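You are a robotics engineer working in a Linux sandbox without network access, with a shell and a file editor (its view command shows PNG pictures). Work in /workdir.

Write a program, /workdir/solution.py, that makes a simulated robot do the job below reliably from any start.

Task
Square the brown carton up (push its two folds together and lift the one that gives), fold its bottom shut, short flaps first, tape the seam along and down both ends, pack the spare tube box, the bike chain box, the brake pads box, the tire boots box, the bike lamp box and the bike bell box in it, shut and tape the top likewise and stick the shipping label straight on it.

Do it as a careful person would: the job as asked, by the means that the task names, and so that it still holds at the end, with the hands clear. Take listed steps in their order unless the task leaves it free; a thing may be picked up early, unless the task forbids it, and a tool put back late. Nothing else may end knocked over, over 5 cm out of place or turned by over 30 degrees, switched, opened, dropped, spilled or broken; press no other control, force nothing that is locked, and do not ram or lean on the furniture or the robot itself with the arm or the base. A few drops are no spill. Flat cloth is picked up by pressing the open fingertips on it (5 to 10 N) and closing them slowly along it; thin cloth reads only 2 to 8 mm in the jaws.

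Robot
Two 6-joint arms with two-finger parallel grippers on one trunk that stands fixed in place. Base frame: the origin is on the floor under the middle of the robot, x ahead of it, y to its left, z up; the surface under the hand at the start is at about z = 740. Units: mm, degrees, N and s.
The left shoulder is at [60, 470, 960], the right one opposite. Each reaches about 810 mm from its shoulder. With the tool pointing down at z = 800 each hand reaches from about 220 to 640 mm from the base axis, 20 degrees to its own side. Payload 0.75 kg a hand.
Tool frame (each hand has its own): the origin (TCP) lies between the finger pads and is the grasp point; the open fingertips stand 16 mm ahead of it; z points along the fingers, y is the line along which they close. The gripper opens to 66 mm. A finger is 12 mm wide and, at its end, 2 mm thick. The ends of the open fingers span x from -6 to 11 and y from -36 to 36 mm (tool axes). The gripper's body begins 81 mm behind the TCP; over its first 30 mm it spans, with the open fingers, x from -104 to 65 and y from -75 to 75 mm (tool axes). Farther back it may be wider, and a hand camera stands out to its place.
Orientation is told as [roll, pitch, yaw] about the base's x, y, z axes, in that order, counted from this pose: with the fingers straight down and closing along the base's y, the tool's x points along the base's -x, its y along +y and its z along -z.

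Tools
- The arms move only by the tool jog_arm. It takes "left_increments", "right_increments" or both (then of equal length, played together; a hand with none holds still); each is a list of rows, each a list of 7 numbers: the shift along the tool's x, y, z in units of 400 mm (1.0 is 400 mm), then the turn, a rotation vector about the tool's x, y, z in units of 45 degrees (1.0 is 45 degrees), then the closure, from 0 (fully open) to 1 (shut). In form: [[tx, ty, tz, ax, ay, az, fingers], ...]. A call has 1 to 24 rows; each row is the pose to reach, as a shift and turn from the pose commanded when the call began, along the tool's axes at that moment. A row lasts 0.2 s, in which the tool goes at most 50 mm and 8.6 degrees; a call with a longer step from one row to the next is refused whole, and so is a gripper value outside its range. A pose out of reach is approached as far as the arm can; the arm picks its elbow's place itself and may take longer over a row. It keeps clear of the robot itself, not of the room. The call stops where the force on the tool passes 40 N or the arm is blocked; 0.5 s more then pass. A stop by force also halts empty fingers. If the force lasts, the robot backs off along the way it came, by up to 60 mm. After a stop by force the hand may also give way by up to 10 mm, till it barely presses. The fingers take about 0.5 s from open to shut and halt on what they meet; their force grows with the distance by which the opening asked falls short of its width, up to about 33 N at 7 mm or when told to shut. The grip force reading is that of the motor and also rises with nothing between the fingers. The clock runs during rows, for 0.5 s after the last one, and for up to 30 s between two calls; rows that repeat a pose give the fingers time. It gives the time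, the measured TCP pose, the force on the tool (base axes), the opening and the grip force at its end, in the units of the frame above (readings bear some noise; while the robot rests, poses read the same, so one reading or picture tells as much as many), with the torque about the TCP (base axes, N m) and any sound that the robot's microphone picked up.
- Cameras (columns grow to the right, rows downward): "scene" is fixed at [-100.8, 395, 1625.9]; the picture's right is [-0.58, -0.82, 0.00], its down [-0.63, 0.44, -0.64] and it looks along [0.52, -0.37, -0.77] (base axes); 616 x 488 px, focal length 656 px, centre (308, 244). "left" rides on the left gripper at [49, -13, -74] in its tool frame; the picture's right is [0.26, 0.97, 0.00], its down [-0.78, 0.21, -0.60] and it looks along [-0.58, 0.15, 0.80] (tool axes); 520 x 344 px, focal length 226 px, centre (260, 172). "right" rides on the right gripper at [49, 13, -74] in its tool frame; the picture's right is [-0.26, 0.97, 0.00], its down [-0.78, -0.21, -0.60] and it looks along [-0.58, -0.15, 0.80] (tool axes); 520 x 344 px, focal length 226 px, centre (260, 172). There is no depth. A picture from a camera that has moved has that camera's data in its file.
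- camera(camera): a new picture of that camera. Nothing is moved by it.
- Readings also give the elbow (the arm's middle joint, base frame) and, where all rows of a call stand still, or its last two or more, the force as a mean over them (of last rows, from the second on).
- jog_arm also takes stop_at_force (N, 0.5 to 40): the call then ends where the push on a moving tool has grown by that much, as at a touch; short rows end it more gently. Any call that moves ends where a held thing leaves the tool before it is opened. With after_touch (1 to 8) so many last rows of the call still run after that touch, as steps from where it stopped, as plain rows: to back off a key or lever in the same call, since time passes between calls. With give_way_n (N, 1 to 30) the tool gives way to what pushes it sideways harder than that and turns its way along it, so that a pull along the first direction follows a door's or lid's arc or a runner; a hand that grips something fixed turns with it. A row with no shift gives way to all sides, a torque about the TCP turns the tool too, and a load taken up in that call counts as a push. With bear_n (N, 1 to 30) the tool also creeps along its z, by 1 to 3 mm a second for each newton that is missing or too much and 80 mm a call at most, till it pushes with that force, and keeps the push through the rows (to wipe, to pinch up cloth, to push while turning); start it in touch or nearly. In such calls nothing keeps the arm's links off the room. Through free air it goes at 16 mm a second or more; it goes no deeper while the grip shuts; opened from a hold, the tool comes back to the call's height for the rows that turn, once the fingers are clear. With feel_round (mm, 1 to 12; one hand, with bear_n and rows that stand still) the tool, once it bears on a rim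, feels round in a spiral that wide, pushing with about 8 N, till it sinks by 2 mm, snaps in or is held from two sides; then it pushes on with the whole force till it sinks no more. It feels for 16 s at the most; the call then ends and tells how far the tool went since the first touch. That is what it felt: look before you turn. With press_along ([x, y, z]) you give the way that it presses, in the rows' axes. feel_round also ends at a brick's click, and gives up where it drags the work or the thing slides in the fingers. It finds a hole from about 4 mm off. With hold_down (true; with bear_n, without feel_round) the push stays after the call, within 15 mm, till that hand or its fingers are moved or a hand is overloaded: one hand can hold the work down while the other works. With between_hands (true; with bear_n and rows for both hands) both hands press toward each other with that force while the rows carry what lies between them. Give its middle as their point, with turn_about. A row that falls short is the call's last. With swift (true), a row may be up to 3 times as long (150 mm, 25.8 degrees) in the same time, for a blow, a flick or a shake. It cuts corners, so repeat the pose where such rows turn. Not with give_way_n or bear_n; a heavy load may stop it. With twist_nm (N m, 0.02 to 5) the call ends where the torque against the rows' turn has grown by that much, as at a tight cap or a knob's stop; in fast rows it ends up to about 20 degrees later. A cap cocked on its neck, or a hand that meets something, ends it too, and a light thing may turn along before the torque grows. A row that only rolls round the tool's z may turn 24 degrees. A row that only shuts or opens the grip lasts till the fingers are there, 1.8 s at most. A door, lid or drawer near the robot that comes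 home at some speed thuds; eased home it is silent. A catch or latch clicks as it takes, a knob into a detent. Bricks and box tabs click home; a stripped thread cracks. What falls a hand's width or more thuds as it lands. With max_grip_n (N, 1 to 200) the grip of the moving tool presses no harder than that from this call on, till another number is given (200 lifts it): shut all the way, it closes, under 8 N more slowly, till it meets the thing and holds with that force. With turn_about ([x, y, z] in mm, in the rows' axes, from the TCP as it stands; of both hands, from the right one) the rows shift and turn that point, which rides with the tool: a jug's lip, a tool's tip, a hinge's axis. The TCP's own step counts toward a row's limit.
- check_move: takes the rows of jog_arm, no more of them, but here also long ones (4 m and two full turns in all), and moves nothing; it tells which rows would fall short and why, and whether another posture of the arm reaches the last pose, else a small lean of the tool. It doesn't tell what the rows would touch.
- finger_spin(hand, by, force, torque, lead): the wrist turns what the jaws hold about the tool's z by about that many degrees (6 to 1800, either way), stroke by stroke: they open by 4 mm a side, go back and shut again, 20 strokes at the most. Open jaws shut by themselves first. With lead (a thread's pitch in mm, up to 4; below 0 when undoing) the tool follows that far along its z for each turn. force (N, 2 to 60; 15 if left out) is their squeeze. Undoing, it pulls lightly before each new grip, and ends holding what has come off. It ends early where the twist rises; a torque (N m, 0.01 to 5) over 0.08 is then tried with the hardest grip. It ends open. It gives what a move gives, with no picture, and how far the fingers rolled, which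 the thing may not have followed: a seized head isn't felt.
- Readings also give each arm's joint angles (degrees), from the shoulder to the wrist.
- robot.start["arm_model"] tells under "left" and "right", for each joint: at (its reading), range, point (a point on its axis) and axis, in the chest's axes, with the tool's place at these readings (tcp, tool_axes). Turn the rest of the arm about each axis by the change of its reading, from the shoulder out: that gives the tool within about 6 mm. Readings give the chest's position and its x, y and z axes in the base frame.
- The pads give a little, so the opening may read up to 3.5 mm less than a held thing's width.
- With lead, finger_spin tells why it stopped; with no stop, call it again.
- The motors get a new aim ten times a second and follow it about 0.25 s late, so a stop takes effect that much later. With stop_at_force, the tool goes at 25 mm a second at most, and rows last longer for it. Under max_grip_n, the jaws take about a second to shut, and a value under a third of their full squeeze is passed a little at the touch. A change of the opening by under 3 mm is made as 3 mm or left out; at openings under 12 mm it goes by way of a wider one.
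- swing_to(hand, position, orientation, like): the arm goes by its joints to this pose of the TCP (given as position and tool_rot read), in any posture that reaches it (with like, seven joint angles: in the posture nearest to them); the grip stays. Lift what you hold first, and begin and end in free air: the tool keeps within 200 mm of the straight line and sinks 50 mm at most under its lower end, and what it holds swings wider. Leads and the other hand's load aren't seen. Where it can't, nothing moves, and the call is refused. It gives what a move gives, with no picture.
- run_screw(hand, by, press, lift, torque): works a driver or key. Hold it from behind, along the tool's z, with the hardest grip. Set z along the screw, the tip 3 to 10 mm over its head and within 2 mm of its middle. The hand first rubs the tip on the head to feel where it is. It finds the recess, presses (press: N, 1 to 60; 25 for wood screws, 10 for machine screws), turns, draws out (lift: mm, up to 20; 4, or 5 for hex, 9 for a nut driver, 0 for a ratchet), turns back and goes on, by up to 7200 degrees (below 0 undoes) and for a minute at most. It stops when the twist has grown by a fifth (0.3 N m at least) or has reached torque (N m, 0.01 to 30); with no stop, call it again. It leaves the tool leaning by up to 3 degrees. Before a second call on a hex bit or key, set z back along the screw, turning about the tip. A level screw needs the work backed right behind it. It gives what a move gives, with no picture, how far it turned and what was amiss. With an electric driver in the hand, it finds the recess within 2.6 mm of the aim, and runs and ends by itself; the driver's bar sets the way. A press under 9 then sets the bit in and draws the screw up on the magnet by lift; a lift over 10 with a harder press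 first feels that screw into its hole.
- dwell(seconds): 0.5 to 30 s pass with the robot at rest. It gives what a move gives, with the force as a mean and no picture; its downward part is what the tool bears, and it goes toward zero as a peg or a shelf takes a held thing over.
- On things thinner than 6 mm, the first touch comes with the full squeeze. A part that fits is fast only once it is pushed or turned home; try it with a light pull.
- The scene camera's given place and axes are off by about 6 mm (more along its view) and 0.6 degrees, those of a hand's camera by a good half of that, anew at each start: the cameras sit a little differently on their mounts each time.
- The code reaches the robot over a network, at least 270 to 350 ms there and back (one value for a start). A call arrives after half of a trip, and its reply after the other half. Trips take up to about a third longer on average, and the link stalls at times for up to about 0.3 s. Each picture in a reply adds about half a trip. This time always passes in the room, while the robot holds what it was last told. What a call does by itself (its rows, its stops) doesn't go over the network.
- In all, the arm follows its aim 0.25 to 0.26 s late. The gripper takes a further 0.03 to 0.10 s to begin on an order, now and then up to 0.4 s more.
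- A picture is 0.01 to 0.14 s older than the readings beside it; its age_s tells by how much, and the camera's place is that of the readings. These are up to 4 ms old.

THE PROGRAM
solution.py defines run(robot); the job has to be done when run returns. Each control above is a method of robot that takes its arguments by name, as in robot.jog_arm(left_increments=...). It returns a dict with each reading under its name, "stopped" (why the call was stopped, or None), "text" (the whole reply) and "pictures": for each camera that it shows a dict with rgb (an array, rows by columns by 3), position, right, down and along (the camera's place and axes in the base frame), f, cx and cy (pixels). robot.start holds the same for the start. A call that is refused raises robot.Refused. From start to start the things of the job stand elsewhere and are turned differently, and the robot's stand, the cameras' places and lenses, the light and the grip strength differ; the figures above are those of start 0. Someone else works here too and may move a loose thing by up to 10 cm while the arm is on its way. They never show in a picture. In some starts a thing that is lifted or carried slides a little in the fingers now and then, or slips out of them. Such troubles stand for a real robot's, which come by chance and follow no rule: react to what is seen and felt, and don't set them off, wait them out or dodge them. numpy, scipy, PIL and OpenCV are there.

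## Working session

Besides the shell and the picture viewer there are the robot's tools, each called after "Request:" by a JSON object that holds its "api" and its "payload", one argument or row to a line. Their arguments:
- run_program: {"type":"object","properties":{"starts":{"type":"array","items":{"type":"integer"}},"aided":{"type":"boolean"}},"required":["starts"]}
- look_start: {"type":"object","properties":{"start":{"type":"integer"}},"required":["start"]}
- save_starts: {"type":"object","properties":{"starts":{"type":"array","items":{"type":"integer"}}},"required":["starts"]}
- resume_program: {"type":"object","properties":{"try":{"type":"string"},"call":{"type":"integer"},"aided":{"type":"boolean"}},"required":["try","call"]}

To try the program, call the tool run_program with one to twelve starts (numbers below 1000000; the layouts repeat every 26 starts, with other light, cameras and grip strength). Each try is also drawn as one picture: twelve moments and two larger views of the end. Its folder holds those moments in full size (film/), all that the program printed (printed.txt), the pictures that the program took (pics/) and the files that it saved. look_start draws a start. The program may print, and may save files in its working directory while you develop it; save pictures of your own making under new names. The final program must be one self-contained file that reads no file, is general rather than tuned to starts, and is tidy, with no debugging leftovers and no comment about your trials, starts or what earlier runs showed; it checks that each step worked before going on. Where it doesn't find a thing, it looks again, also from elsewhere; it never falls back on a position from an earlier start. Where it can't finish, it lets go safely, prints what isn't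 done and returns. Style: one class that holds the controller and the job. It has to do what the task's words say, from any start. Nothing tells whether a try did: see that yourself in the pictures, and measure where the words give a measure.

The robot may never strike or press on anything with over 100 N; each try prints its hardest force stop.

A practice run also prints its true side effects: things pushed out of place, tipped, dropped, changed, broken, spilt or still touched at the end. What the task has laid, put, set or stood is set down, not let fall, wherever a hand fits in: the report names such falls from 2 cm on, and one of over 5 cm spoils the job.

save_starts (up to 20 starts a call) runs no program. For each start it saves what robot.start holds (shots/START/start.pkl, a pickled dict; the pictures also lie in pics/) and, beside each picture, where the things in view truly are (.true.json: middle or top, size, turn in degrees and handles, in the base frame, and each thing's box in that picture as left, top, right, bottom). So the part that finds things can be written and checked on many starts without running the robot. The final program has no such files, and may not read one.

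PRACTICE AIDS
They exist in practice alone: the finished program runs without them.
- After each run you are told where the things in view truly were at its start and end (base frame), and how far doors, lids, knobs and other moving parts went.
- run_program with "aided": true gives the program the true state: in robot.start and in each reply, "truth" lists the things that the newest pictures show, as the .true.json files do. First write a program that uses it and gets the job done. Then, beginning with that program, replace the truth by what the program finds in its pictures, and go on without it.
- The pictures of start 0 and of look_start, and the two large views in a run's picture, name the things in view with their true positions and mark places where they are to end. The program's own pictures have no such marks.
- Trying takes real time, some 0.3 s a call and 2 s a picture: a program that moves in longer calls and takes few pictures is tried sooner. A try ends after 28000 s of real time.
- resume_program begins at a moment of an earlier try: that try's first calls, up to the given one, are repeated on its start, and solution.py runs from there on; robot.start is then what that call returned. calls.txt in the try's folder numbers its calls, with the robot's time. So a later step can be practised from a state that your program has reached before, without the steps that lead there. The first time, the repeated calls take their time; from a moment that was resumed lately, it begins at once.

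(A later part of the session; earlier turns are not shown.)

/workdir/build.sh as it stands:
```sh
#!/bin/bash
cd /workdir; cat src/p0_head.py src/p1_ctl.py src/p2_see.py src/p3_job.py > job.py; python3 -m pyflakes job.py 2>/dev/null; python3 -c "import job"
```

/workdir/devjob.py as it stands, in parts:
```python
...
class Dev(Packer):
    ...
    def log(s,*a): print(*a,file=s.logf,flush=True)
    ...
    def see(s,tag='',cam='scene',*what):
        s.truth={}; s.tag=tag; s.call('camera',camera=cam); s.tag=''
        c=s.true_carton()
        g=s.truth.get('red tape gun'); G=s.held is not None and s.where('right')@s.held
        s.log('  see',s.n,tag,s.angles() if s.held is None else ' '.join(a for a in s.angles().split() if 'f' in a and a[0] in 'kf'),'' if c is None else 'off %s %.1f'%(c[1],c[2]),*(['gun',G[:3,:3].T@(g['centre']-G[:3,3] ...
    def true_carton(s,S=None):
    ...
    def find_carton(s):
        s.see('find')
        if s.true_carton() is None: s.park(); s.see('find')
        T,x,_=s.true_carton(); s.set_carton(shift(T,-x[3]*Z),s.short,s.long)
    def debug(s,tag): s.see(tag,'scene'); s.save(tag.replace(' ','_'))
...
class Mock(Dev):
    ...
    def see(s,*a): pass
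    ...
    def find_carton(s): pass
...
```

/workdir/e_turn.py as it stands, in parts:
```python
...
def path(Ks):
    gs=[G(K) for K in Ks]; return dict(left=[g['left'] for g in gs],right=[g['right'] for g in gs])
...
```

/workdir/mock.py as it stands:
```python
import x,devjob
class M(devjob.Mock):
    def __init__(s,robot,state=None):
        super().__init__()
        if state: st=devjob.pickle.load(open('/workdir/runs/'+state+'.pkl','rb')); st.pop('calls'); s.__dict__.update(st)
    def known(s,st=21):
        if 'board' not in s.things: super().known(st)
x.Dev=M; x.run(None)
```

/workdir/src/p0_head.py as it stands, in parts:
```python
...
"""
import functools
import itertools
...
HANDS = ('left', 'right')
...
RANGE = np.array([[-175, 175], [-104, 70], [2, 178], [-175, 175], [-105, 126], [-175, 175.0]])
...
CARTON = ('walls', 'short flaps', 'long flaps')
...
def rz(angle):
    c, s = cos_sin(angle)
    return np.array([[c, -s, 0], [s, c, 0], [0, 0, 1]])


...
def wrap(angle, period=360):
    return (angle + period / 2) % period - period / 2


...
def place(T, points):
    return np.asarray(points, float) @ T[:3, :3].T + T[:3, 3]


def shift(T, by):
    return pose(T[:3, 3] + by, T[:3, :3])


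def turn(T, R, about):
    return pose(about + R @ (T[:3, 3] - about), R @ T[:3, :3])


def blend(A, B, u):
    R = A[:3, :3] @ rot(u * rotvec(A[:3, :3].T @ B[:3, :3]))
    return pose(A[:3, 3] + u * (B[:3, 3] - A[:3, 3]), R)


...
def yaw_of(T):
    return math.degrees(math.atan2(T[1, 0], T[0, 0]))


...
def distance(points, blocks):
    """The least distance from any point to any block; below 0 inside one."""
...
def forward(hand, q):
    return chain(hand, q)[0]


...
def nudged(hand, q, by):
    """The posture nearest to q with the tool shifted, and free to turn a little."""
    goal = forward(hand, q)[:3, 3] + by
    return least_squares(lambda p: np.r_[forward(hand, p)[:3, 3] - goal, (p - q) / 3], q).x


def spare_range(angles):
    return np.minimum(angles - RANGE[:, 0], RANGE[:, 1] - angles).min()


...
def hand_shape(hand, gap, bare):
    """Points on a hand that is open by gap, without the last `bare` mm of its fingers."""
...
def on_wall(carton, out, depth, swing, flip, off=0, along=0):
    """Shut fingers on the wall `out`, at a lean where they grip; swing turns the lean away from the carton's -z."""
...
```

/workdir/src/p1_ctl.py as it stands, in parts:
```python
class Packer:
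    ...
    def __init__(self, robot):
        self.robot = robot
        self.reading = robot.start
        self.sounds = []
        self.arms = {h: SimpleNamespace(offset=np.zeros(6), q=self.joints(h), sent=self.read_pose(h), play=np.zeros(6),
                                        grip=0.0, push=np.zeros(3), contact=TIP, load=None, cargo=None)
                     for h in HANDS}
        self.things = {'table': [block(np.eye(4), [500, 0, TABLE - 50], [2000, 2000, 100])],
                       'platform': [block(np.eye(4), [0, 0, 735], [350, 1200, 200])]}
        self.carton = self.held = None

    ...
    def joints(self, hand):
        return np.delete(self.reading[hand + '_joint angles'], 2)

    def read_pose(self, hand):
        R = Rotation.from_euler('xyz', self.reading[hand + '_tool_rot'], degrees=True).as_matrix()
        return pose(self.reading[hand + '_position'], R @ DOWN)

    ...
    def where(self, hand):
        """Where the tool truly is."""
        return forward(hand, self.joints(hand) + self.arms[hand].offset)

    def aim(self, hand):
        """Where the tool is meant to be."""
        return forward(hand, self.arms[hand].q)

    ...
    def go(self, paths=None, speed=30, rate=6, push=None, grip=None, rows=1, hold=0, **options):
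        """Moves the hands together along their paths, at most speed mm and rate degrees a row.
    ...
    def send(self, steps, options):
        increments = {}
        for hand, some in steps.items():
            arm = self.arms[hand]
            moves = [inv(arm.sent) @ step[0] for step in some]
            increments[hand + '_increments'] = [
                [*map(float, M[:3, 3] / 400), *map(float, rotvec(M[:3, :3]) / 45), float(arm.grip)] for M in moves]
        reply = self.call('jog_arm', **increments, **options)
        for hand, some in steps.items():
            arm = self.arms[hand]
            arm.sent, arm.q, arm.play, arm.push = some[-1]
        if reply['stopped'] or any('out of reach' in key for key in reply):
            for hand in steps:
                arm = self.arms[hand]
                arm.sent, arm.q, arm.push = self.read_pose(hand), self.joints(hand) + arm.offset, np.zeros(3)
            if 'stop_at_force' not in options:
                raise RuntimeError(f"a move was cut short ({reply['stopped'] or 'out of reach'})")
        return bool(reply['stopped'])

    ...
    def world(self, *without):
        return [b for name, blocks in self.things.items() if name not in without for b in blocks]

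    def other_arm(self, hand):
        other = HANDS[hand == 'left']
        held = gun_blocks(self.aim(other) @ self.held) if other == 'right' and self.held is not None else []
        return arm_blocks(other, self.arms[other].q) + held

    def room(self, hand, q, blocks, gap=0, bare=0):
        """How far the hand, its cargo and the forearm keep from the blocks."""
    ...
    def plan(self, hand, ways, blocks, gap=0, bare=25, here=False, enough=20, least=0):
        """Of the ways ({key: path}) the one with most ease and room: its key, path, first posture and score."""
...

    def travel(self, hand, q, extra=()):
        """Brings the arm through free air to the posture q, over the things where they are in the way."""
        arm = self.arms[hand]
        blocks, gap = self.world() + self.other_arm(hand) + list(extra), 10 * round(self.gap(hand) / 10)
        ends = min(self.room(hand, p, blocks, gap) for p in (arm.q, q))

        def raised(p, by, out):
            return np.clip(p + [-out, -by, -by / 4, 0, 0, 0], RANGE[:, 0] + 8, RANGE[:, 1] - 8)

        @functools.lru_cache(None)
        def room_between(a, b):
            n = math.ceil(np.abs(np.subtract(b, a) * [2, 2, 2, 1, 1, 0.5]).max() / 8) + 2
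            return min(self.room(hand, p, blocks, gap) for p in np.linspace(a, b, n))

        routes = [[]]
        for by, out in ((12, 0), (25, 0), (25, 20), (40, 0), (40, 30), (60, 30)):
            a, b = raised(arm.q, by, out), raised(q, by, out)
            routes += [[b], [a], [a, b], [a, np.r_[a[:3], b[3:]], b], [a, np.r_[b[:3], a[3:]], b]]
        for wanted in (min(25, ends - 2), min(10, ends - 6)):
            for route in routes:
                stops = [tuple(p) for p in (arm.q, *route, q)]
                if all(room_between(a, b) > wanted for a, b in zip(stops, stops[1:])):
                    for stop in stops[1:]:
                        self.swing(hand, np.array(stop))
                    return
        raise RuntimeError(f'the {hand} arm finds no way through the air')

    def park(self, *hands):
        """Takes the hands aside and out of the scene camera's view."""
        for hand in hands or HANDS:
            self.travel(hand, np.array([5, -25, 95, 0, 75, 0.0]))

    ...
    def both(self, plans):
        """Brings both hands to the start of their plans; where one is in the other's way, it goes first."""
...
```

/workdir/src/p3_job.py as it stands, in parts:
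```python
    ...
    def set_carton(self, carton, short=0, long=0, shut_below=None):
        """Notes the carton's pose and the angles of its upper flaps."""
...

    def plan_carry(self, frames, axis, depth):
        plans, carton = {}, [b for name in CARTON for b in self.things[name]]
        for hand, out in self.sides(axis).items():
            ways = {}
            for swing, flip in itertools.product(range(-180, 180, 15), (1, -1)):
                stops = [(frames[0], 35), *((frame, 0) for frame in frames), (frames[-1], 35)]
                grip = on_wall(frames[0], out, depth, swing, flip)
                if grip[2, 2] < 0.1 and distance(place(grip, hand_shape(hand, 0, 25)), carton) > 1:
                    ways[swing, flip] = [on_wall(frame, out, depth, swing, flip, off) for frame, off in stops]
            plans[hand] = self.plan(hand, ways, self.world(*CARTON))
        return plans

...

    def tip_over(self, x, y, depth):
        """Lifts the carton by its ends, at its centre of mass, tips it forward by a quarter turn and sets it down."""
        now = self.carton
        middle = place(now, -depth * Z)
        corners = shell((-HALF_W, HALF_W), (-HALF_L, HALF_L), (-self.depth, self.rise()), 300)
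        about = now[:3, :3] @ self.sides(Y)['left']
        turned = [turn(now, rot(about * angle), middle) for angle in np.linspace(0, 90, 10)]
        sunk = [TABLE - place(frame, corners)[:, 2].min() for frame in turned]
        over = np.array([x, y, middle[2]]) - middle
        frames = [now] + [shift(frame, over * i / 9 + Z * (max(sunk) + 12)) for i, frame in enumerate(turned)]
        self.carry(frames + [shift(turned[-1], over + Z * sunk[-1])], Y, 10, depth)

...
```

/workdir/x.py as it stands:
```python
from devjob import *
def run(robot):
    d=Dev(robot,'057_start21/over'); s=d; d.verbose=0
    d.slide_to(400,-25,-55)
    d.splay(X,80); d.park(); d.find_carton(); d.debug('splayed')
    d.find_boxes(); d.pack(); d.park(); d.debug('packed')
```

```bash
cd /workdir && python3 - <<'E'
import re
p='src/p3_job.py'; s=open(p).read()
a=s.index("    def plan_carry("); b=s.index("    def tip_over(")
s=s[:a]+'''    def plan_carry(self, frames, axis, depth, along=0):
        plans, carton = {}, [b for name in CARTON for b in self.things[name]]
        for hand, out in self.sides(axis).items():
            ways, aside = {}, along * (out @ axis)
            for swing, flip in itertools.product(range(-180, 180, 15), (1, -1)):
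                stops = [(frames[0], 30), *((frame, 0) for frame in frames), (frames[-1], 30)]
                grip = on_wall(frames[0], out, depth, swing, flip, 0, aside)
                if grip[2, 2] < 0.1 and distance(place(grip, hand_shape(hand, 0, 25)), carton) > 1:
                    ways[swing, flip] = [on_wall(frame, out, depth, swing, flip, off, aside) for frame, off in stops]
            plans[hand] = self.plan(hand, ways, self.world(*CARTON))
        return plans

    def carry(self, frames, axis, plans, force):
        """Squeezes the carton between the fingertips along one of its axes and takes it through the frames."""
        sides = self.sides(axis)

        def squeeze(frame, newtons):
            return {hand: -newtons * frame[:3, :3] @ out for hand, out in sides.items()}

        self.go(grip={hand: 1 for hand in HANDS})
        self.both(plans)
        self.go({hand: plan.path[1] for hand, plan in plans.items()}, speed=6)
        self.go(push=squeeze(frames[0], force), rows=3)
        self.go({hand: plan.path[2:-1] for hand, plan in plans.items()}, speed=12, rate=4,
                push=squeeze(frames[-1], force), hold=2)
        self.go(push=squeeze(frames[-1], 0), rows=3)
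        self.go({hand: plan.path[-1] for hand, plan in plans.items()}, speed=10)
        self.set_carton(frames[-1], self.short, self.long)

    def plan_slide(self, goal):
        """The longest part of the way to the goal that one easy grip can do."""
        options = []
        for part, along in itertools.product((1, 0.7, 0.45), (0, 30, -30)):
            frames = [blend(self.carton, goal, u) for u in np.linspace(0, part, 6)]
            for axis in (X, Y):
                if abs((frames[3][:3, :3] @ axis)[1]) > 0.45:
                    with contextlib.suppress(RuntimeError):
                        plans = self.plan_carry(frames, axis, 40, along)
                        options.append((min(plan.score for plan in plans.values()), frames, axis, plans))
                        if options[-1][0] > 6:
                            return options[-1][1:]
        if not options:
            raise RuntimeError('the hands find no grip to slide the carton')
        return max(options, key=lambda option: option[0])[1:]

    def slide_to(self, x, y, yaw, force=4):
        """Slides the standing carton to a place on the table."""
        for _ in range(6):
            now = self.carton
            by, angle = np.array([x, y, now[2, 3]]) - now[:3, 3], wrap(yaw - yaw_of(now), 180)
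            if norm(by) < 16 and abs(angle) < 6:
                return
            self.carry(*self.plan_slide(shift(turn(now, rz(angle), now[:3, 3]), by)), force)
            self.find_carton()
        raise RuntimeError('the carton does not slide to its place')

'''+s[b:]
s=s.replace('''        self.carry(frames + [shift(turned[-1], over + Z * sunk[-1])], Y, 10, depth)''','''        frames.append(shift(turned[-1], over + Z * sunk[-1]))
        self.carry(frames, Y, self.plan_carry(frames, Y, depth), 10)''')
open(p,'w').write(s)
p='src/p0_head.py'; s=open(p).read()
s=s.replace("import functools","import contextlib\nimport functools"); open(p,'w').write(s)
p='src/p1_ctl.py'; s=open(p).read()
s=s.replace("[0, 0, 735], [350, 1200, 200]","[0, 0, 735], [360, 1200, 210]")
s=s.replace('''            for hand in steps:
                arm = self.arms[hand]
                arm.sent, arm.q, arm.push = self.read_pose(hand), self.joints(hand) + arm.offset, np.zeros(3)
            if 'stop_at_force' not in options:
''','''            short = max(norm(self.where(hand)[:3, 3] - self.aim(hand)[:3, 3]) for hand in steps)
            for hand in steps:
                arm = self.arms[hand]
                arm.sent, arm.q, arm.push = self.read_pose(hand), self.joints(hand) + arm.offset, np.zeros(3)
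            if 'stop_at_force' not in options and (reply['stopped'] or short > 20):
''')
open(p,'w').write(s)
E
./build.sh; time python3 mock.py
```

```text
  plan l (60, 1) 1 ease 2 13 bike bell box 0 [ 40  33 132 -10 -54  24]
  plan r (45, 1) 4 ease 18 2 platform 7 [  19   44   89 -122  -78    9]
  plan l (60, 1) 6 ease 7 12 bike bell box 0 [ 44  32 137  -5 -58  22]
  plan l (45, 1) 17 ease 18 33 bike bell box 0 [ 37  28 129 -24 -38  45]
  plan r (30, 1) 20 ease 26 14 gun 0 [  20   37   99 -122  -65   -1]
  plan l (-60, -1) 20 ease 24 23 bike bell box 7 [ 44  35 126 -43 -54  -8]
  plan r (-45, -1) 12 ease 13 25 gun 7 [  22   52   74 -111  -65   95]Traceback (most recent call last):
  File "/workdir/mock.py", line 8, in <module>
    x.Dev=M; x.run(None)
             ~~~~~^^^^^^
  File "/workdir/x.py", line 4, in run
    d.slide_to(400,-25,-55)
    ~~~~~~~~~~^^^^^^^^^^^^^
  File "/workdir/job.py", line 641, in slide_to
    self.carry(*self.plan_slide(shift(turn(now, rz(angle), now[:3, 3]), by)), force)
    ~~~~~~~~~~^^^^^^^^^^^^^^^^^^^^^^^^^^^^^^^^^^^^^^^^^^^^^^^^^^^^^^^^^^^^^^^^^^^^^^
  File "/workdir/job.py", line 609, in carry
    self.both(plans)
    ~~~~~~~~~^^^^^^^
  File "/workdir/job.py", line 570, in both
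    self.travel(first, plans[first].q)
    ~~~~~~~~~~~^^^^^^^^^^^^^^^^^^^^^^^
  File "/workdir/job.py", line 545, in travel
    raise RuntimeError(f'the {hand} arm finds no way through the air')
RuntimeError: the left arm finds no way through the air

real	0m1.788s
user	0m1.902s
sys	0m0.052s
```

```bash
cd /workdir && python3 - <<'E'
p='src/p1_ctl.py'; s=open(p).read()
a=s.index("    def travel("); b=s.index("    def park(")
s=s[:a]+'''    def route(self, hand, start, goal):
        """Postures between which the arm can swing straight from start to goal, well clear of all things."""
        blocks, gap = self.world() + self.other_arm(hand), 10 * round(self.gap(hand) / 10)
        ends = [(p, self.room(hand, p, blocks, gap)) for p in (start, goal)]
        chance = np.random.default_rng(0)

        @functools.lru_cache(None)
        def free(a, b, wanted):
            return all(self.room(hand, p, blocks, gap) > min(wanted, *(room - 3 + sweep(p - q) / 12 for q, room in ends))
                       for p in np.linspace(a, b, math.ceil(sweep(np.subtract(b, a)) / 35) + 2))

        def exits(q, wanted):
            back = -forward(hand, q)[:3, 2]
            firsts = [[q]] + [[q, nudged(hand, q, by)] for by in (90 * Z, 70 * back, 50 * (back + Z))]
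            changes = [[-out, -by, -by / 4, 0, 0, 0] for by, out in ((12, 0), (25, 0), (25, 20), (40, 0), (50, 30))]
            changes += list(chance.normal([-5, -25, -5, 0, 0, 0], [20, 15, 15, 30, 30, 30], (6, 6)))
            ways = firsts + [way + [way[-1] + change] for way in firsts for change in changes]
            ways = [[tuple(np.clip(p, RANGE[:, 0] + 8, RANGE[:, 1] - 8)) if i else tuple(p) for i, p in enumerate(way)]
                    for way in ways]
            return [way for way in ways if all(free(a, b, wanted) for a, b in zip(way, way[1:]))]

        for wanted in (25, 12, 12):
            if free(tuple(start), tuple(goal), wanted):
                return [goal]
            routes = [out + back[::-1] for out, back in itertools.product(exits(start, wanted), exits(goal, wanted))]
            for stops in sorted(routes, key=lambda r: sum(map(sweep, np.diff(r, axis=0))) + 60 * len(r))[:600]:
                if all(free(a, b, wanted) for a, b in zip(stops, stops[1:])):
                    return np.array(stops[1:])
        raise RuntimeError(f'the {hand} arm finds no way through the air')

    def travel(self, hand, q):
        for stop in self.route(hand, self.arms[hand].q, q):
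            self.swing(hand, stop)

'''+s[b:]
open(p,'w').write(s)
p='src/p0_head.py'; s=open(p).read()
s=s.replace('''def spare_range(''','''def sweep(change):
    """About how far the hand's parts go (mm) with this change of the joints."""
    return norm(change * np.array([9, 9, 7, 3, 3.5, 2]))


def spare_range(''')
open(p,'w').write(s)
E
./build.sh; time python3 mock.py
```

```text
  plan l (60, 1) 1 ease 2 13 bike bell box 0 [ 40  33 132 -10 -54  24]
  plan r (45, 1) 4 ease 18 2 platform 7 [  19   44   89 -122  -78    9]
  plan l (60, 1) 6 ease 7 12 bike bell box 0 [ 44  32 137  -5 -58  22]
  plan l (45, 1) 17 ease 18 33 bike bell box 0 [ 37  28 129 -24 -38  45]
  plan r (30, 1) 20 ease 26 14 gun 0 [  20   37   99 -122  -65   -1]
  plan l (-60, -1) 20 ease 24 23 bike bell box 7 [ 44  35 126 -43 -54  -8]
  plan r (-45, -1) 12 ease 13 25 gun 7 [  22   52   74 -111  -65   95]
  plan l (30, -1) 14 ease 15 17 bike bell box 9 [44 37 57 29 91 79]
  plan r (30, 1) 16 ease 16 12 gun 9 [46 19 86 -8 44 15]
  box bike chain box score 6 take 20 put 6 lean 14 [ 3.9 -0.  -3. ] [28 32 83 -9 52 36] [ 57  52  28 -24  85  -1]
  box brake pads box score 8 take 8 put 10 lean 20 [ 3.8 -0.  -2. ] [ 23   6 127 -19  29  44] [53 45 44 25 71  0]
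  box spare tube box score 8 take 20 put 8 lean 14 [3.9 0.  0. ] [15 25 92 -3 47 14] [55 50 28  0 87  0]
  box bike bell box score 18 take 19 put 18 lean 35 [ 3.3 -0.  -1. ] [  23    4  134   54   42 -112] [55 36 59  0 48  0]
  box bike lamp box score 16 take 20 put 18 lean 14 [-9.9 -0.  -2.5] [ 33   2 129 -13  57 135] [55 40 48  0 77  0]
  box tire boots box score 20 take 20 put 20 lean 14 [ 3.9 -0.  -2. ] [ 36  15 112 -10  40  37] [55 37 55  0 73  0]
real	0m17.904s
user	0m17.997s
sys	0m0.060s
```

Request:
{"api": "resume_program", "payload": {
  "try": "runs/057_start21",
  "call": 241,
  "aided": true
}}

```text
start 21: the program crashed; ended at 666 s after 60 calls; force stops 0; side effects: none; picture: runs/060_start21/film.png
truly, at the start (base frame, mm): brown carton middle [405.0, 35.0, 742.0], turned -90.0 degrees; spare tube box middle [535.0, 345.0, 760.0], turned -4.0 degrees; brown carton inside top [360.0, 35.0, 823.0], turned -90.0 degrees; bike chain box middle [525.0, 240.0, 752.0], turned 3.0 degrees; brake pads box middle [410.0, 350.0, 751.0], turned 5.0 degrees; tire boots box middle [405.0, 245.0, 751.0], turned -6.0 degrees; bike lamp box middle [305.0, 345.0, 757.0], turned -86.0 degrees; bike bell box middle [305.0, 240.0, 759.0], turned -95.0 degrees; shipping label middle [490.0, -500.0, 815.0], turned -90.0 degrees; brown carton back bottom flap middle [314.0, -125.0, 751.0], turned to 0.0 degrees (shut 90.0, open 0.0); brown carton back wall middle [405.0, -125.0, 751.0], turned to 178.0 degrees (shut 90.0, open 0.0); brown carton front bottom flap middle [314.0, 35.0, 742.0], turned to 0.0 degrees (shut 90.0, open 0.0); brown carton left bottom flap middle [318.0, 70.0, 748.0], turned to 0.0 degrees (shut 90.0, open 0.0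); brown carton back top flap middle [496.0, -125.0, 751.0], turned to 0.0 degrees (shut 90.0, open 0.0); brown carton left wall middle [405.0, 70.0, 748.0], turned to 2.0 degrees (shut 90.0, open 0.0); brown carton front top flap middle [496.0, 35.0, 742.0], turned to 0.0 degrees (shut 90.0, open 0.0)
truly, at the end (base frame, mm): brown carton middle [450.0, -93.0, 792.0], turned -145.0 degrees; spare tube box middle [535.0, 345.0, 760.0], turned -4.0 degrees; brown carton inside top [403.0, -25.0, 748.0], turned -145.0 degrees; bike chain box middle [525.0, 240.0, 752.0], turned 3.0 degrees; brake pads box middle [410.0, 350.0, 751.0], turned 5.0 degrees; tire boots box middle [405.0, 246.0, 751.0], turned -5.0 degrees; bike lamp box middle [305.0, 345.0, 757.0], turned -86.0 degrees; bike bell box middle [305.0, 240.0, 759.0], turned -95.0 degrees; shipping label middle [490.0, -500.0, 815.0], turned -90.0 degrees; label feeder middle [516.0, -500.0, 777.0], turned -90.0 degrees
truly, parts that move: brown carton back bottom flap turns from 90 (shut) to 0 (open) degrees: 0 at the start, 0 to 90.6 on the way, 90.5 at the end; brown carton back wall turns from 90 (shut) to 0 (open) degrees: 178 at the start, 91.3 to 178 on the way, 91.3 at the end; brown carton front bottom flap turns from 90 (shut) to 0 (open) degrees: 0 at the start, 0 to 90.5 on the way, 90.4 at the end; brown carton left bottom flap turns from 90 (shut) to 0 (open) degrees: 0 at the start, 0 to 96.4 on the way, 96.4 at the end; brown carton back top flap turns from 90 (shut) to 0 (open) degrees: 0 at the start, -79.3 to 0.8 on the way, -46.3 at the end; brown carton left wall turns from 90 (shut) to 0 (open) degrees: 2 at the start, 2 to 88.7 on the way, 88.7 at the end; brown carton front top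 flap turns from 90 (shut) to 0 (open) degrees: 0 at the start, -77.3 to 1.2 on the way, -45.1 at the end; brown carton right wall turns from 90 (shut) to 0 (open) degrees: 88.7 at the start, 88.7 to 88.7 on the way, 88.7 at the end
Traceback (most recent call last):
  File "/workdir/x.py", line 5, in run
    d.splay(X,80); d.park(); d.find_carton(); d.debug('splayed')
                             ~~~~~~~~~~~~~^^
  File "/workdir/devjob.py", line 78, in find_carton
    T,x,_=s.true_carton(); s.set_carton(shift(T,-x[3]*Z),s.short,s.long)
    ^^^^^
TypeError: cannot unpack non-iterable NoneType object
```

```bash
cd /workdir && W=200 ./last.sh 4 0.8 | grep -v "^  plan"
```

```text
runs/060_start21
resumed 057_start21/over
  see 253 find kbf=90 kw=91 fbf=90 lbf=96 ltf=0 lw=88 rbf=98 rtf=0 rw=88 off [ 0.9 -2.9 -0.6 -1.2] 0.7
  see 270 find kbf=90 ktf=0 kw=91 fbf=90 ftf=1 lbf=96 ltf=0 lw=88 rbf=97 rw=88 off [ 0.6  0.6 -0.1 -1.1] 0.6
  see 298 find  
  see 301 find  
  File "/workdir/x.py", line 5, in run
    d.splay(X,80); d.park(); d.find_carton(); d.debug('splayed')
                             ~~~~~~~~~~~~~^^
  File "/workdir/devjob.py", line 78, in find_carton
    T,x,_=s.true_carton(); s.set_carton(shift(T,-x[3]*Z),s.short,s.long)
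```

View /workdir/v/a.png

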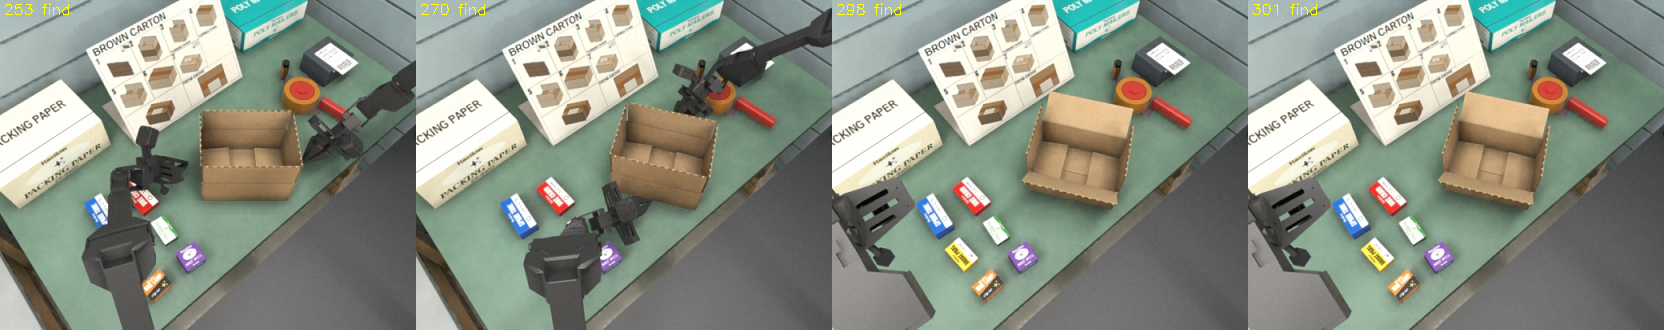

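```bash
cd /workdir && python3 - <<'E'
p='devjob.py'; s=open(p).read()
s=s.replace('''        if s.true_carton() is None: s.park(); s.see('find')
        T,x,_=s.true_carton(); s.set_carton(shift(T,-x[3]*Z),s.short,s.long)''','''        t=s.truth.get('brown carton inside')
        if s.true_carton() is None and t and t['centre'][2]<760:
            c=s.carton; T=turn(c,rz(wrap(t['yaw']+90-yaw_of(c),180)),c[:3,3]); T[:2,3]=t['centre'][:2]; s.log('  inside',T[:3,3]-c[:3,3]); s.set_carton(T,s.short,s.long); return
        if s.true_carton() is None: s.park(); s.see('find')
        if s.true_carton() is None: s.log('  carton not in truth'); return
        T,x,_=s.true_carton(); s.set_carton(shift(T,-x[3]*Z),s.short,s.long)''')
open(p,'w').write(s)
import pickle
S=pickle.load(open('runs/060_start21/shot_301_scene.pkl','rb'))
for t in S['truth']: print(t)
E
```

```text
{'name': 'brown carton', 'centre': [450.0, -93.0, 792.0], 'size': [230.0, 101.0, 4.0], 'yaw': -145.0, 'tilt': 90, 'foot_top_z': [742.0, 843.0]}
{'name': 'spare tube box', 'centre': [535.0, 345.0, 760.0], 'size': [105.0, 50.0, 40.0], 'yaw': -4.0, 'tilt': 0, 'foot_top_z': [740.0, 780.0]}
{'name': 'brown carton inside', 'top': [403.0, -25.0, 748.0], 'size': [218.0, 148.0], 'yaw': -145.0}
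{'name': 'bike chain box', 'centre': [525.0, 240.0, 752.0], 'size': [100.0, 52.0, 24.0], 'yaw': 3.0, 'tilt': 0, 'foot_top_z': [740.0, 764.0]}
{'name': 'brake pads box', 'centre': [410.0, 350.0, 751.0], 'size': [75.0, 45.0, 22.0], 'yaw': 5.0, 'tilt': 0, 'foot_top_z': [740.0, 762.0]}
{'name': 'tire boots box', 'centre': [405.0, 246.0, 751.0], 'size': [70.0, 40.0, 22.0], 'yaw': -5.0, 'tilt': 0, 'foot_top_z': [740.0, 762.0]}
{'name': 'bike lamp box', 'centre': [305.0, 345.0, 757.0], 'size': [60.0, 45.0, 35.0], 'yaw': -86.0, 'tilt': 0, 'foot_top_z': [740.0, 775.0]}
{'name': 'bike bell box', 'centre': [305.0, 240.0, 759.0], 'size': [55.0, 52.0, 38.0], 'yaw': -95.0, 'tilt': 0, 'foot_top_z': [740.0, 778.0]}
{'name': 'shipping label', 'centre': [490.0, -500.0, 815.0], 'size': [76.0, 114.0, 0.0], 'yaw': -90.0, 'tilt': 0, 'foot_top_z': [814.0, 816.0]}
{'name': 'label feeder', 'centre': [516.0, -500.0, 777.0], 'size': [120.0, 118.0, 75.0], 'yaw': -90.0, 'tilt': 0, 'foot_top_z': [740.0, 815.0]}
```

Request:
{"api": "resume_program", "payload": {
  "try": "runs/057_start21",
  "call": 241,
  "aided": true
}}

```text
start 21: the program crashed; ended at 664 s after 57 calls; force stops 0; side effects: none; picture: runs/061_start21/film.png
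truly, at the start (base frame, mm): brown carton middle [405.0, 35.0, 742.0], turned -90.0 degrees; spare tube box middle [535.0, 345.0, 760.0], turned -4.0 degrees; brown carton inside top [360.0, 35.0, 823.0], turned -90.0 degrees; bike chain box middle [525.0, 240.0, 752.0], turned 3.0 degrees; brake pads box middle [410.0, 350.0, 751.0], turned 5.0 degrees; tire boots box middle [405.0, 245.0, 751.0], turned -6.0 degrees; bike lamp box middle [305.0, 345.0, 757.0], turned -86.0 degrees; bike bell box middle [305.0, 240.0, 759.0], turned -95.0 degrees; shipping label middle [490.0, -500.0, 815.0], turned -90.0 degrees; brown carton back bottom flap middle [314.0, -125.0, 751.0], turned to 0.0 degrees (shut 90.0, open 0.0); brown carton back wall middle [405.0, -125.0, 751.0], turned to 178.0 degrees (shut 90.0, open 0.0); brown carton front bottom flap middle [314.0, 35.0, 742.0], turned to 0.0 degrees (shut 90.0, open 0.0); brown carton left bottom flap middle [318.0, 70.0, 748.0], turned to 0.0 degrees (shut 90.0, open 0.0); brown carton back top flap middle [496.0, -125.0, 751.0], turned to 0.0 degrees (shut 90.0, open 0.0); brown carton left wall middle [405.0, 70.0, 748.0], turned to 2.0 degrees (shut 90.0, open 0.0); brown carton front top flap middle [496.0, 35.0, 742.0], turned to 0.0 degrees (shut 90.0, open 0.0)
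truly, at the end (base frame, mm): brown carton middle [450.0, -92.0, 792.0], turned -145.0 degrees; spare tube box middle [535.0, 345.0, 760.0], turned -4.0 degrees; brown carton inside top [403.0, -25.0, 748.0], turned -145.0 degrees; bike chain box middle [525.0, 240.0, 752.0], turned 3.0 degrees; brake pads box middle [410.0, 350.0, 751.0], turned 5.0 degrees; tire boots box middle [405.0, 246.0, 751.0], turned -5.0 degrees; bike lamp box middle [305.0, 345.0, 757.0], turned -86.0 degrees; bike bell box middle [305.0, 240.0, 759.0], turned -95.0 degrees; shipping label middle [490.0, -500.0, 815.0], turned -90.0 degrees; label feeder middle [516.0, -500.0, 777.0], turned -90.0 degrees; red tape gun middle [444.0, -351.0, 769.0], turned 7.0 degrees
truly, parts that move: brown carton back bottom flap turns from 90 (shut) to 0 (open) degrees: 0 at the start, 0 to 90.6 on the way, 90.5 at the end; brown carton back wall turns from 90 (shut) to 0 (open) degrees: 178 at the start, 91.3 to 178 on the way, 91.3 at the end; brown carton front bottom flap turns from 90 (shut) to 0 (open) degrees: 0 at the start, 0 to 90.5 on the way, 90.4 at the end; brown carton left bottom flap turns from 90 (shut) to 0 (open) degrees: 0 at the start, 0 to 96.4 on the way, 96.4 at the end; brown carton back top flap turns from 90 (shut) to 0 (open) degrees: 0 at the start, -79.1 to 0.8 on the way, -46.2 at the end; brown carton left wall turns from 90 (shut) to 0 (open) degrees: 2 at the start, 2 to 88.7 on the way, 88.7 at the end; brown carton front top flap turns from 90 (shut) to 0 (open) degrees: 0 at the start, -77.5 to 1.2 on the way, -45.2 at the end; brown carton right wall turns from 90 (shut) to 0 (open) degrees: 88.7 at the start, 88.7 to 88.7 on the way, 88.7 at the end
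Traceback (most recent call last):
  File "/workdir/x.py", line 5, in run
    d.splay(X,80); d.park(); d.find_carton(); d.debug('splayed')
                             ~~~~~~~~~~~~~^^
  File "/workdir/devjob.py", line 78, in find_carton
    if s.true_carton() is None and t and t['centre'][2]<760:
                                         ~^^^^^^^^^^
KeyError: 'centre'
```

```bash
cd /workdir && W=200 ./last.sh 4 0.8 | grep -v "^  plan"
```

```text
runs/061_start21
resumed 057_start21/over
  see 253 find kbf=90 kw=91 fbf=90 lbf=96 ltf=0 lw=88 rbf=98 rtf=0 rw=88 off [ 1.2 -2.  -0.5 -1.2] 0.7
  see 270 find kbf=90 ktf=0 kw=91 fbf=90 ftf=1 lbf=96 ltf=0 lw=88 rbf=97 rw=88 off [ 0.1  0.5  0.1 -1.1] 0.6
  see 298 find  
  File "/workdir/x.py", line 5, in run
    d.splay(X,80); d.park(); d.find_carton(); d.debug('splayed')
                             ~~~~~~~~~~~~~^^
  File "/workdir/devjob.py", line 78, in find_carton
    if s.true_carton() is None and t and t['centre'][2]<760:
```

View /workdir/v/a.png

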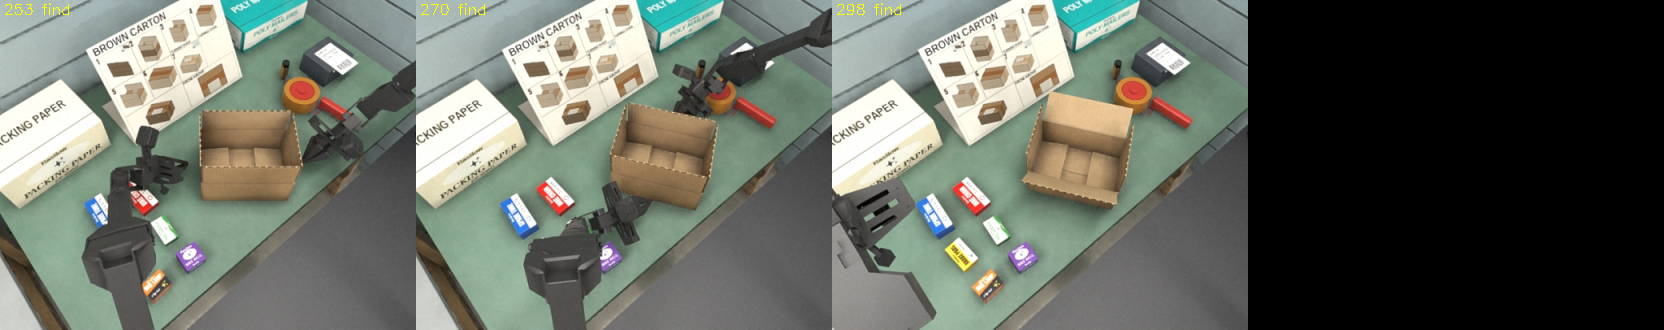

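```bash
cd /workdir && sed -i "s/t and t\['centre'\]\[2\]<760/t and t['top'][2]<760/; s/T\[:2,3\]=t\['centre'\]\[:2\]; s.log('  inside'/T[:2,3]=t['top'][:2]; s.log('  inside'/" devjob.py && grep -n "'top'" devjob.py | cut -c1-150
```

```text
78:        if s.true_carton() is None and t and t['top'][2]<760:
79:            c=s.carton; T=turn(c,rz(wrap(t['yaw']+90-yaw_of(c),180)),c[:3,3]); T[:2,3]=t['top'][:2]; s.log('  inside',T[:3,3]-c[:3,3]); s.set_carto
```

Request:
{"api": "resume_program", "payload": {
  "try": "runs/057_start21",
  "call": 241,
  "aided": true
}}

```text
start 21: the program ran to its end; ended at 881 s after 173 calls; force stops 0; side effects: brake pads box was let fall 2 cm into its place; picture: runs/062_start21/film.png
truly, at the start (base frame, mm): brown carton middle [405.0, 35.0, 742.0], turned -90.0 degrees; spare tube box middle [535.0, 345.0, 760.0], turned -4.0 degrees; brown carton inside top [360.0, 35.0, 823.0], turned -90.0 degrees; bike chain box middle [525.0, 240.0, 752.0], turned 3.0 degrees; brake pads box middle [410.0, 350.0, 751.0], turned 5.0 degrees; tire boots box middle [405.0, 245.0, 751.0], turned -6.0 degrees; bike lamp box middle [305.0, 345.0, 757.0], turned -86.0 degrees; bike bell box middle [305.0, 240.0, 759.0], turned -95.0 degrees; shipping label middle [490.0, -500.0, 815.0], turned -90.0 degrees; brown carton back bottom flap middle [314.0, -125.0, 751.0], turned to 0.0 degrees (shut 90.0, open 0.0); brown carton back wall middle [405.0, -125.0, 751.0], turned to 178.0 degrees (shut 90.0, open 0.0); brown carton front bottom flap middle [314.0, 35.0, 742.0], turned to 0.0 degrees (shut 90.0, open 0.0); brown carton left bottom flap middle [318.0, 70.0, 748.0], turned to 0.0 degrees (shut 90.0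, open 0.0); brown carton back top flap middle [496.0, -125.0, 751.0], turned to 0.0 degrees (shut 90.0, open 0.0); brown carton left wall middle [405.0, 70.0, 748.0], turned to 2.0 degrees (shut 90.0, open 0.0); brown carton front top flap middle [496.0, 35.0, 742.0], turned to 0.0 degrees (shut 90.0, open 0.0)
truly, at the end (base frame, mm): brown carton middle [449.0, -91.0, 792.0], turned -145.0 degrees; spare tube box middle [407.0, -31.0, 764.0], turned -55.0 degrees; bike chain box middle [469.0, 6.0, 759.0], turned -56.0 degrees; brake pads box middle [353.0, -82.0, 760.0], turned -56.0 degrees; tire boots box middle [387.0, -1.0, 830.0], turned -56.0 degrees; bike lamp box middle [388.0, -3.0, 802.0], turned 124.0 degrees; bike bell box middle [430.0, -61.0, 803.0], turned -55.0 degrees; shipping label middle [490.0, -500.0, 815.0], turned -90.0 degrees; label feeder middle [516.0, -500.0, 777.0], turned -90.0 degrees; red tape gun middle [444.0, -351.0, 769.0], turned 7.0 degrees
truly, parts that move: brown carton back bottom flap turns from 90 (shut) to 0 (open) degrees: 0 at the start, 0 to 90.6 on the way, 90.4 at the end; brown carton back wall turns from 90 (shut) to 0 (open) degrees: 178 at the start, 91.3 to 178 on the way, 91.3 at the end; brown carton front bottom flap turns from 90 (shut) to 0 (open) degrees: 0 at the start, 0 to 90.5 on the way, 90.3 at the end; brown carton left bottom flap turns from 90 (shut) to 0 (open) degrees: 0 at the start, 0 to 96.4 on the way, 90.1 at the end; brown carton back top flap turns from 90 (shut) to 0 (open) degrees: 0 at the start, -79 to 0.8 on the way, -46.1 at the end; brown carton left wall turns from 90 (shut) to 0 (open) degrees: 2 at the start, 2 to 88.7 on the way, 88.7 at the end; brown carton front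 top flap turns from 90 (shut) to 0 (open) degrees: 0 at the start, -77.5 to 1.2 on the way, -45.2 at the end; brown carton right wall turns from 90 (shut) to 0 (open) degrees: 88.7 at the start, 88.7 to 88.7 on the way, 88.7 at the end
```

```bash
cd /workdir && W=200 ./last.sh 4 0.8 | grep -v "^  plan"
```

```text
runs/062_start21
resumed 057_start21/over
  see 253 find kbf=90 kw=91 fbf=90 lbf=96 ltf=0 lw=88 rbf=98 rtf=0 rw=88 off [ 0.4 -2.2 -0.6 -1.2] 0.5
  see 270 find kbf=90 ktf=0 kw=91 fbf=90 ftf=1 lbf=96 lw=88 rbf=97 rtf=0 rw=88 off [ 0.4  0.5 -0.1 -1.1] 0.6
  see 298 find  
  inside [2.6 1.5 0. ]
  see 299 splayed  
SAVED splayed call 299
  see 300 boxes  
  box bike chain box score 6 take 20 put 6 lean 14 [ 3.9 -0.  -3. ] [28 32 83 -9 52 36] [ 57  52  28 -24  84  -1]
  see 313 down kbf=90 ktf=-46 kw=91 ftf=-45 lbf=96 ltf=0 lw=88 rbf=95 off [-1.4 -1.6 -0.  -1.1] 0.6
SAVED down call 313
  see 317 packed ktf=-46 kw=91 fbf=90 ftf=-45 lbf=90 ltf=0 lw=88 rtf=0 off [-1.2 -1.5 -0.  -1.2] 0.6
      bike chain box [ 0.1  2.7 -6. ] -1 1 [748.0, 772.0]
  box brake pads box score 8 take 8 put 10 lean 20 [ 3.8 -0.  -2. ] [ 23   6 127 -19  29  44] [53 45 43 25 71 -1]
  see 332 down kbf=90 kw=91 fbf=90 ftf=-45 lbf=90 rbf=95 rtf=0 rw=88 off [-1.6 -1.3 -0.1 -1.1] 0.6
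SAVED down call 332
  see 336 packed ktf=-46 kw=91 ftf=-45 ltf=0 rbf=92 rtf=0 rw=88 off [-1.7 -1.4 -0.1 -1.2] 0.6
      bike chain box [ 0.1  2.7 -6. ] -1 1 [748.0, 772.0]
      brake pads box [-0.3 -6.8 -5. ] -1 2 [748.0, 772.0]
  box spare tube box score 8 take 20 put 8 lean 14 [3.9 0.  0. ] [15 25 92 -3 47 14] [55 50 28  0 87  0]
  see 350 down kbf=90 kw=91 fbf=90 lbf=90 lw=88 rbf=92 rw=88 off [-1.5 -1.4 -0.2 -1.1] 0.6
SAVED down call 350
  see 354 packed ktf=-46 kw=91 fbf=90 ftf=-45 ltf=0 lw=88 rtf=0 rw=88 off [-1.4 -1.3 -0.1 -1.3] 0.6
      spare tube box [ 0.8 -1.3 -1. ] 0 0 [744.0, 784.0]
      bike chain box [ 0.1  2.7 -6. ] -1 0 [748.0, 772.0]
      brake pads box [-0.3 -6.8 -5. ] -1 2 [748.0, 772.0]
  box bike bell box score 18 take 19 put 18 lean 35 [ 3.3 -0.  -1. ] [  23    4  134   54   42 -112] [55 36 59  0 48  0]
  see 369 down kbf=90 kw=91 fbf=90 ftf=-45 lbf=90 ltf=0 lw=88 rbf=92 rw=88 off [-1.3 -1.4 -0.2 -1.1] 0.6
SAVED down call 369
  see 373 packed ktf=-46 kw=91 ftf=-45 lbf=90 ltf=0 lw=88 rbf=92 rtf=0 rw=88 off [-1.5 -1.4 -0.2 -1.2] 0.6
      bike chain box [ 0.1  2.7 -6. ] -1 0 [747.0, 772.0]
      brake pads box [-0.3 -6.8 -5. ] -1 2 [748.0, 772.0]
      bike bell box [ 4.6  0.3 -1. ] 0 0 [783.0, 822.0]
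  box bike lamp box score 16 take 20 put 18 lean 14 [-9.9 -0.  -2.5] [ 33   2 129 -13  57 135] [55 40 48  0 77  0]
  see 387 down kbf=90 ktf=-46 kw=91 lbf=90 ltf=0 lw=88 rbf=92 rtf=0 rw=88 off [-1.7 -1.5 -0.3 -1.2] 0.6
SAVED down call 387
  see 391 packed kbf=90 ktf=-46 kw=91 ftf=-45 ltf=0 lw=88 rtf=0 rw=88 off [-1.6 -1.4 -0.1 -1.3] 0.6
      spare tube box [ 0.8 -1.3 -1. ] 0 0 [744.0, 784.0]
      bike chain box [ 0.1  2.7 -6. ] -1 0 [747.0, 772.0]
      brake pads box [-0.3 -6.8 -5. ] -1 2 [748.0, 772.0]
      bike lamp box [-2.  -0.8 -0.5] -1 0 [784.0, 819.0]
      bike bell box [ 4.6  0.3 -1. ] 0 0 [783.0, 822.0]
  box tire boots box score 20 take 20 put 20 lean 14 [ 3.9 -0.  -2. ] [ 36  15 112 -11  40  38] [55 37 55  0 73  0]
  see 406 down kbf=90 ktf=-46 kw=91 fbf=90 lbf=90 ltf=0 lw=88 rbf=92 rtf=0 off [-1.5 -1.5 -0.1 -1.1] 0.6
SAVED down call 406
  see 410 packed kbf=90 ktf=-46 kw=91 ftf=-45 ltf=0 lw=88 rtf=0 rw=88 off [-1.6 -1.4 -0.1 -1.3] 0.6
      spare tube box [ 0.8 -1.3 -1. ] 0 0 [744.0, 784.0]
      bike chain box [ 0.1  2.7 -7. ] -1 0 [747.0, 772.0]
      brake pads box [-0.3 -6.8 -5. ] -1 2 [748.0, 772.0]
      tire boots box [ 0.8 -0.5 -1. ] -1 0 [819.0, 841.0]
      bike lamp box [-2.  -0.8 -0.5] -1 0 [784.0, 819.0]
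      bike bell box [ 4.6  0.3 -1. ] 0 0 [783.0, 822.0]
  see 414 packed  
SAVED packed call 414
```

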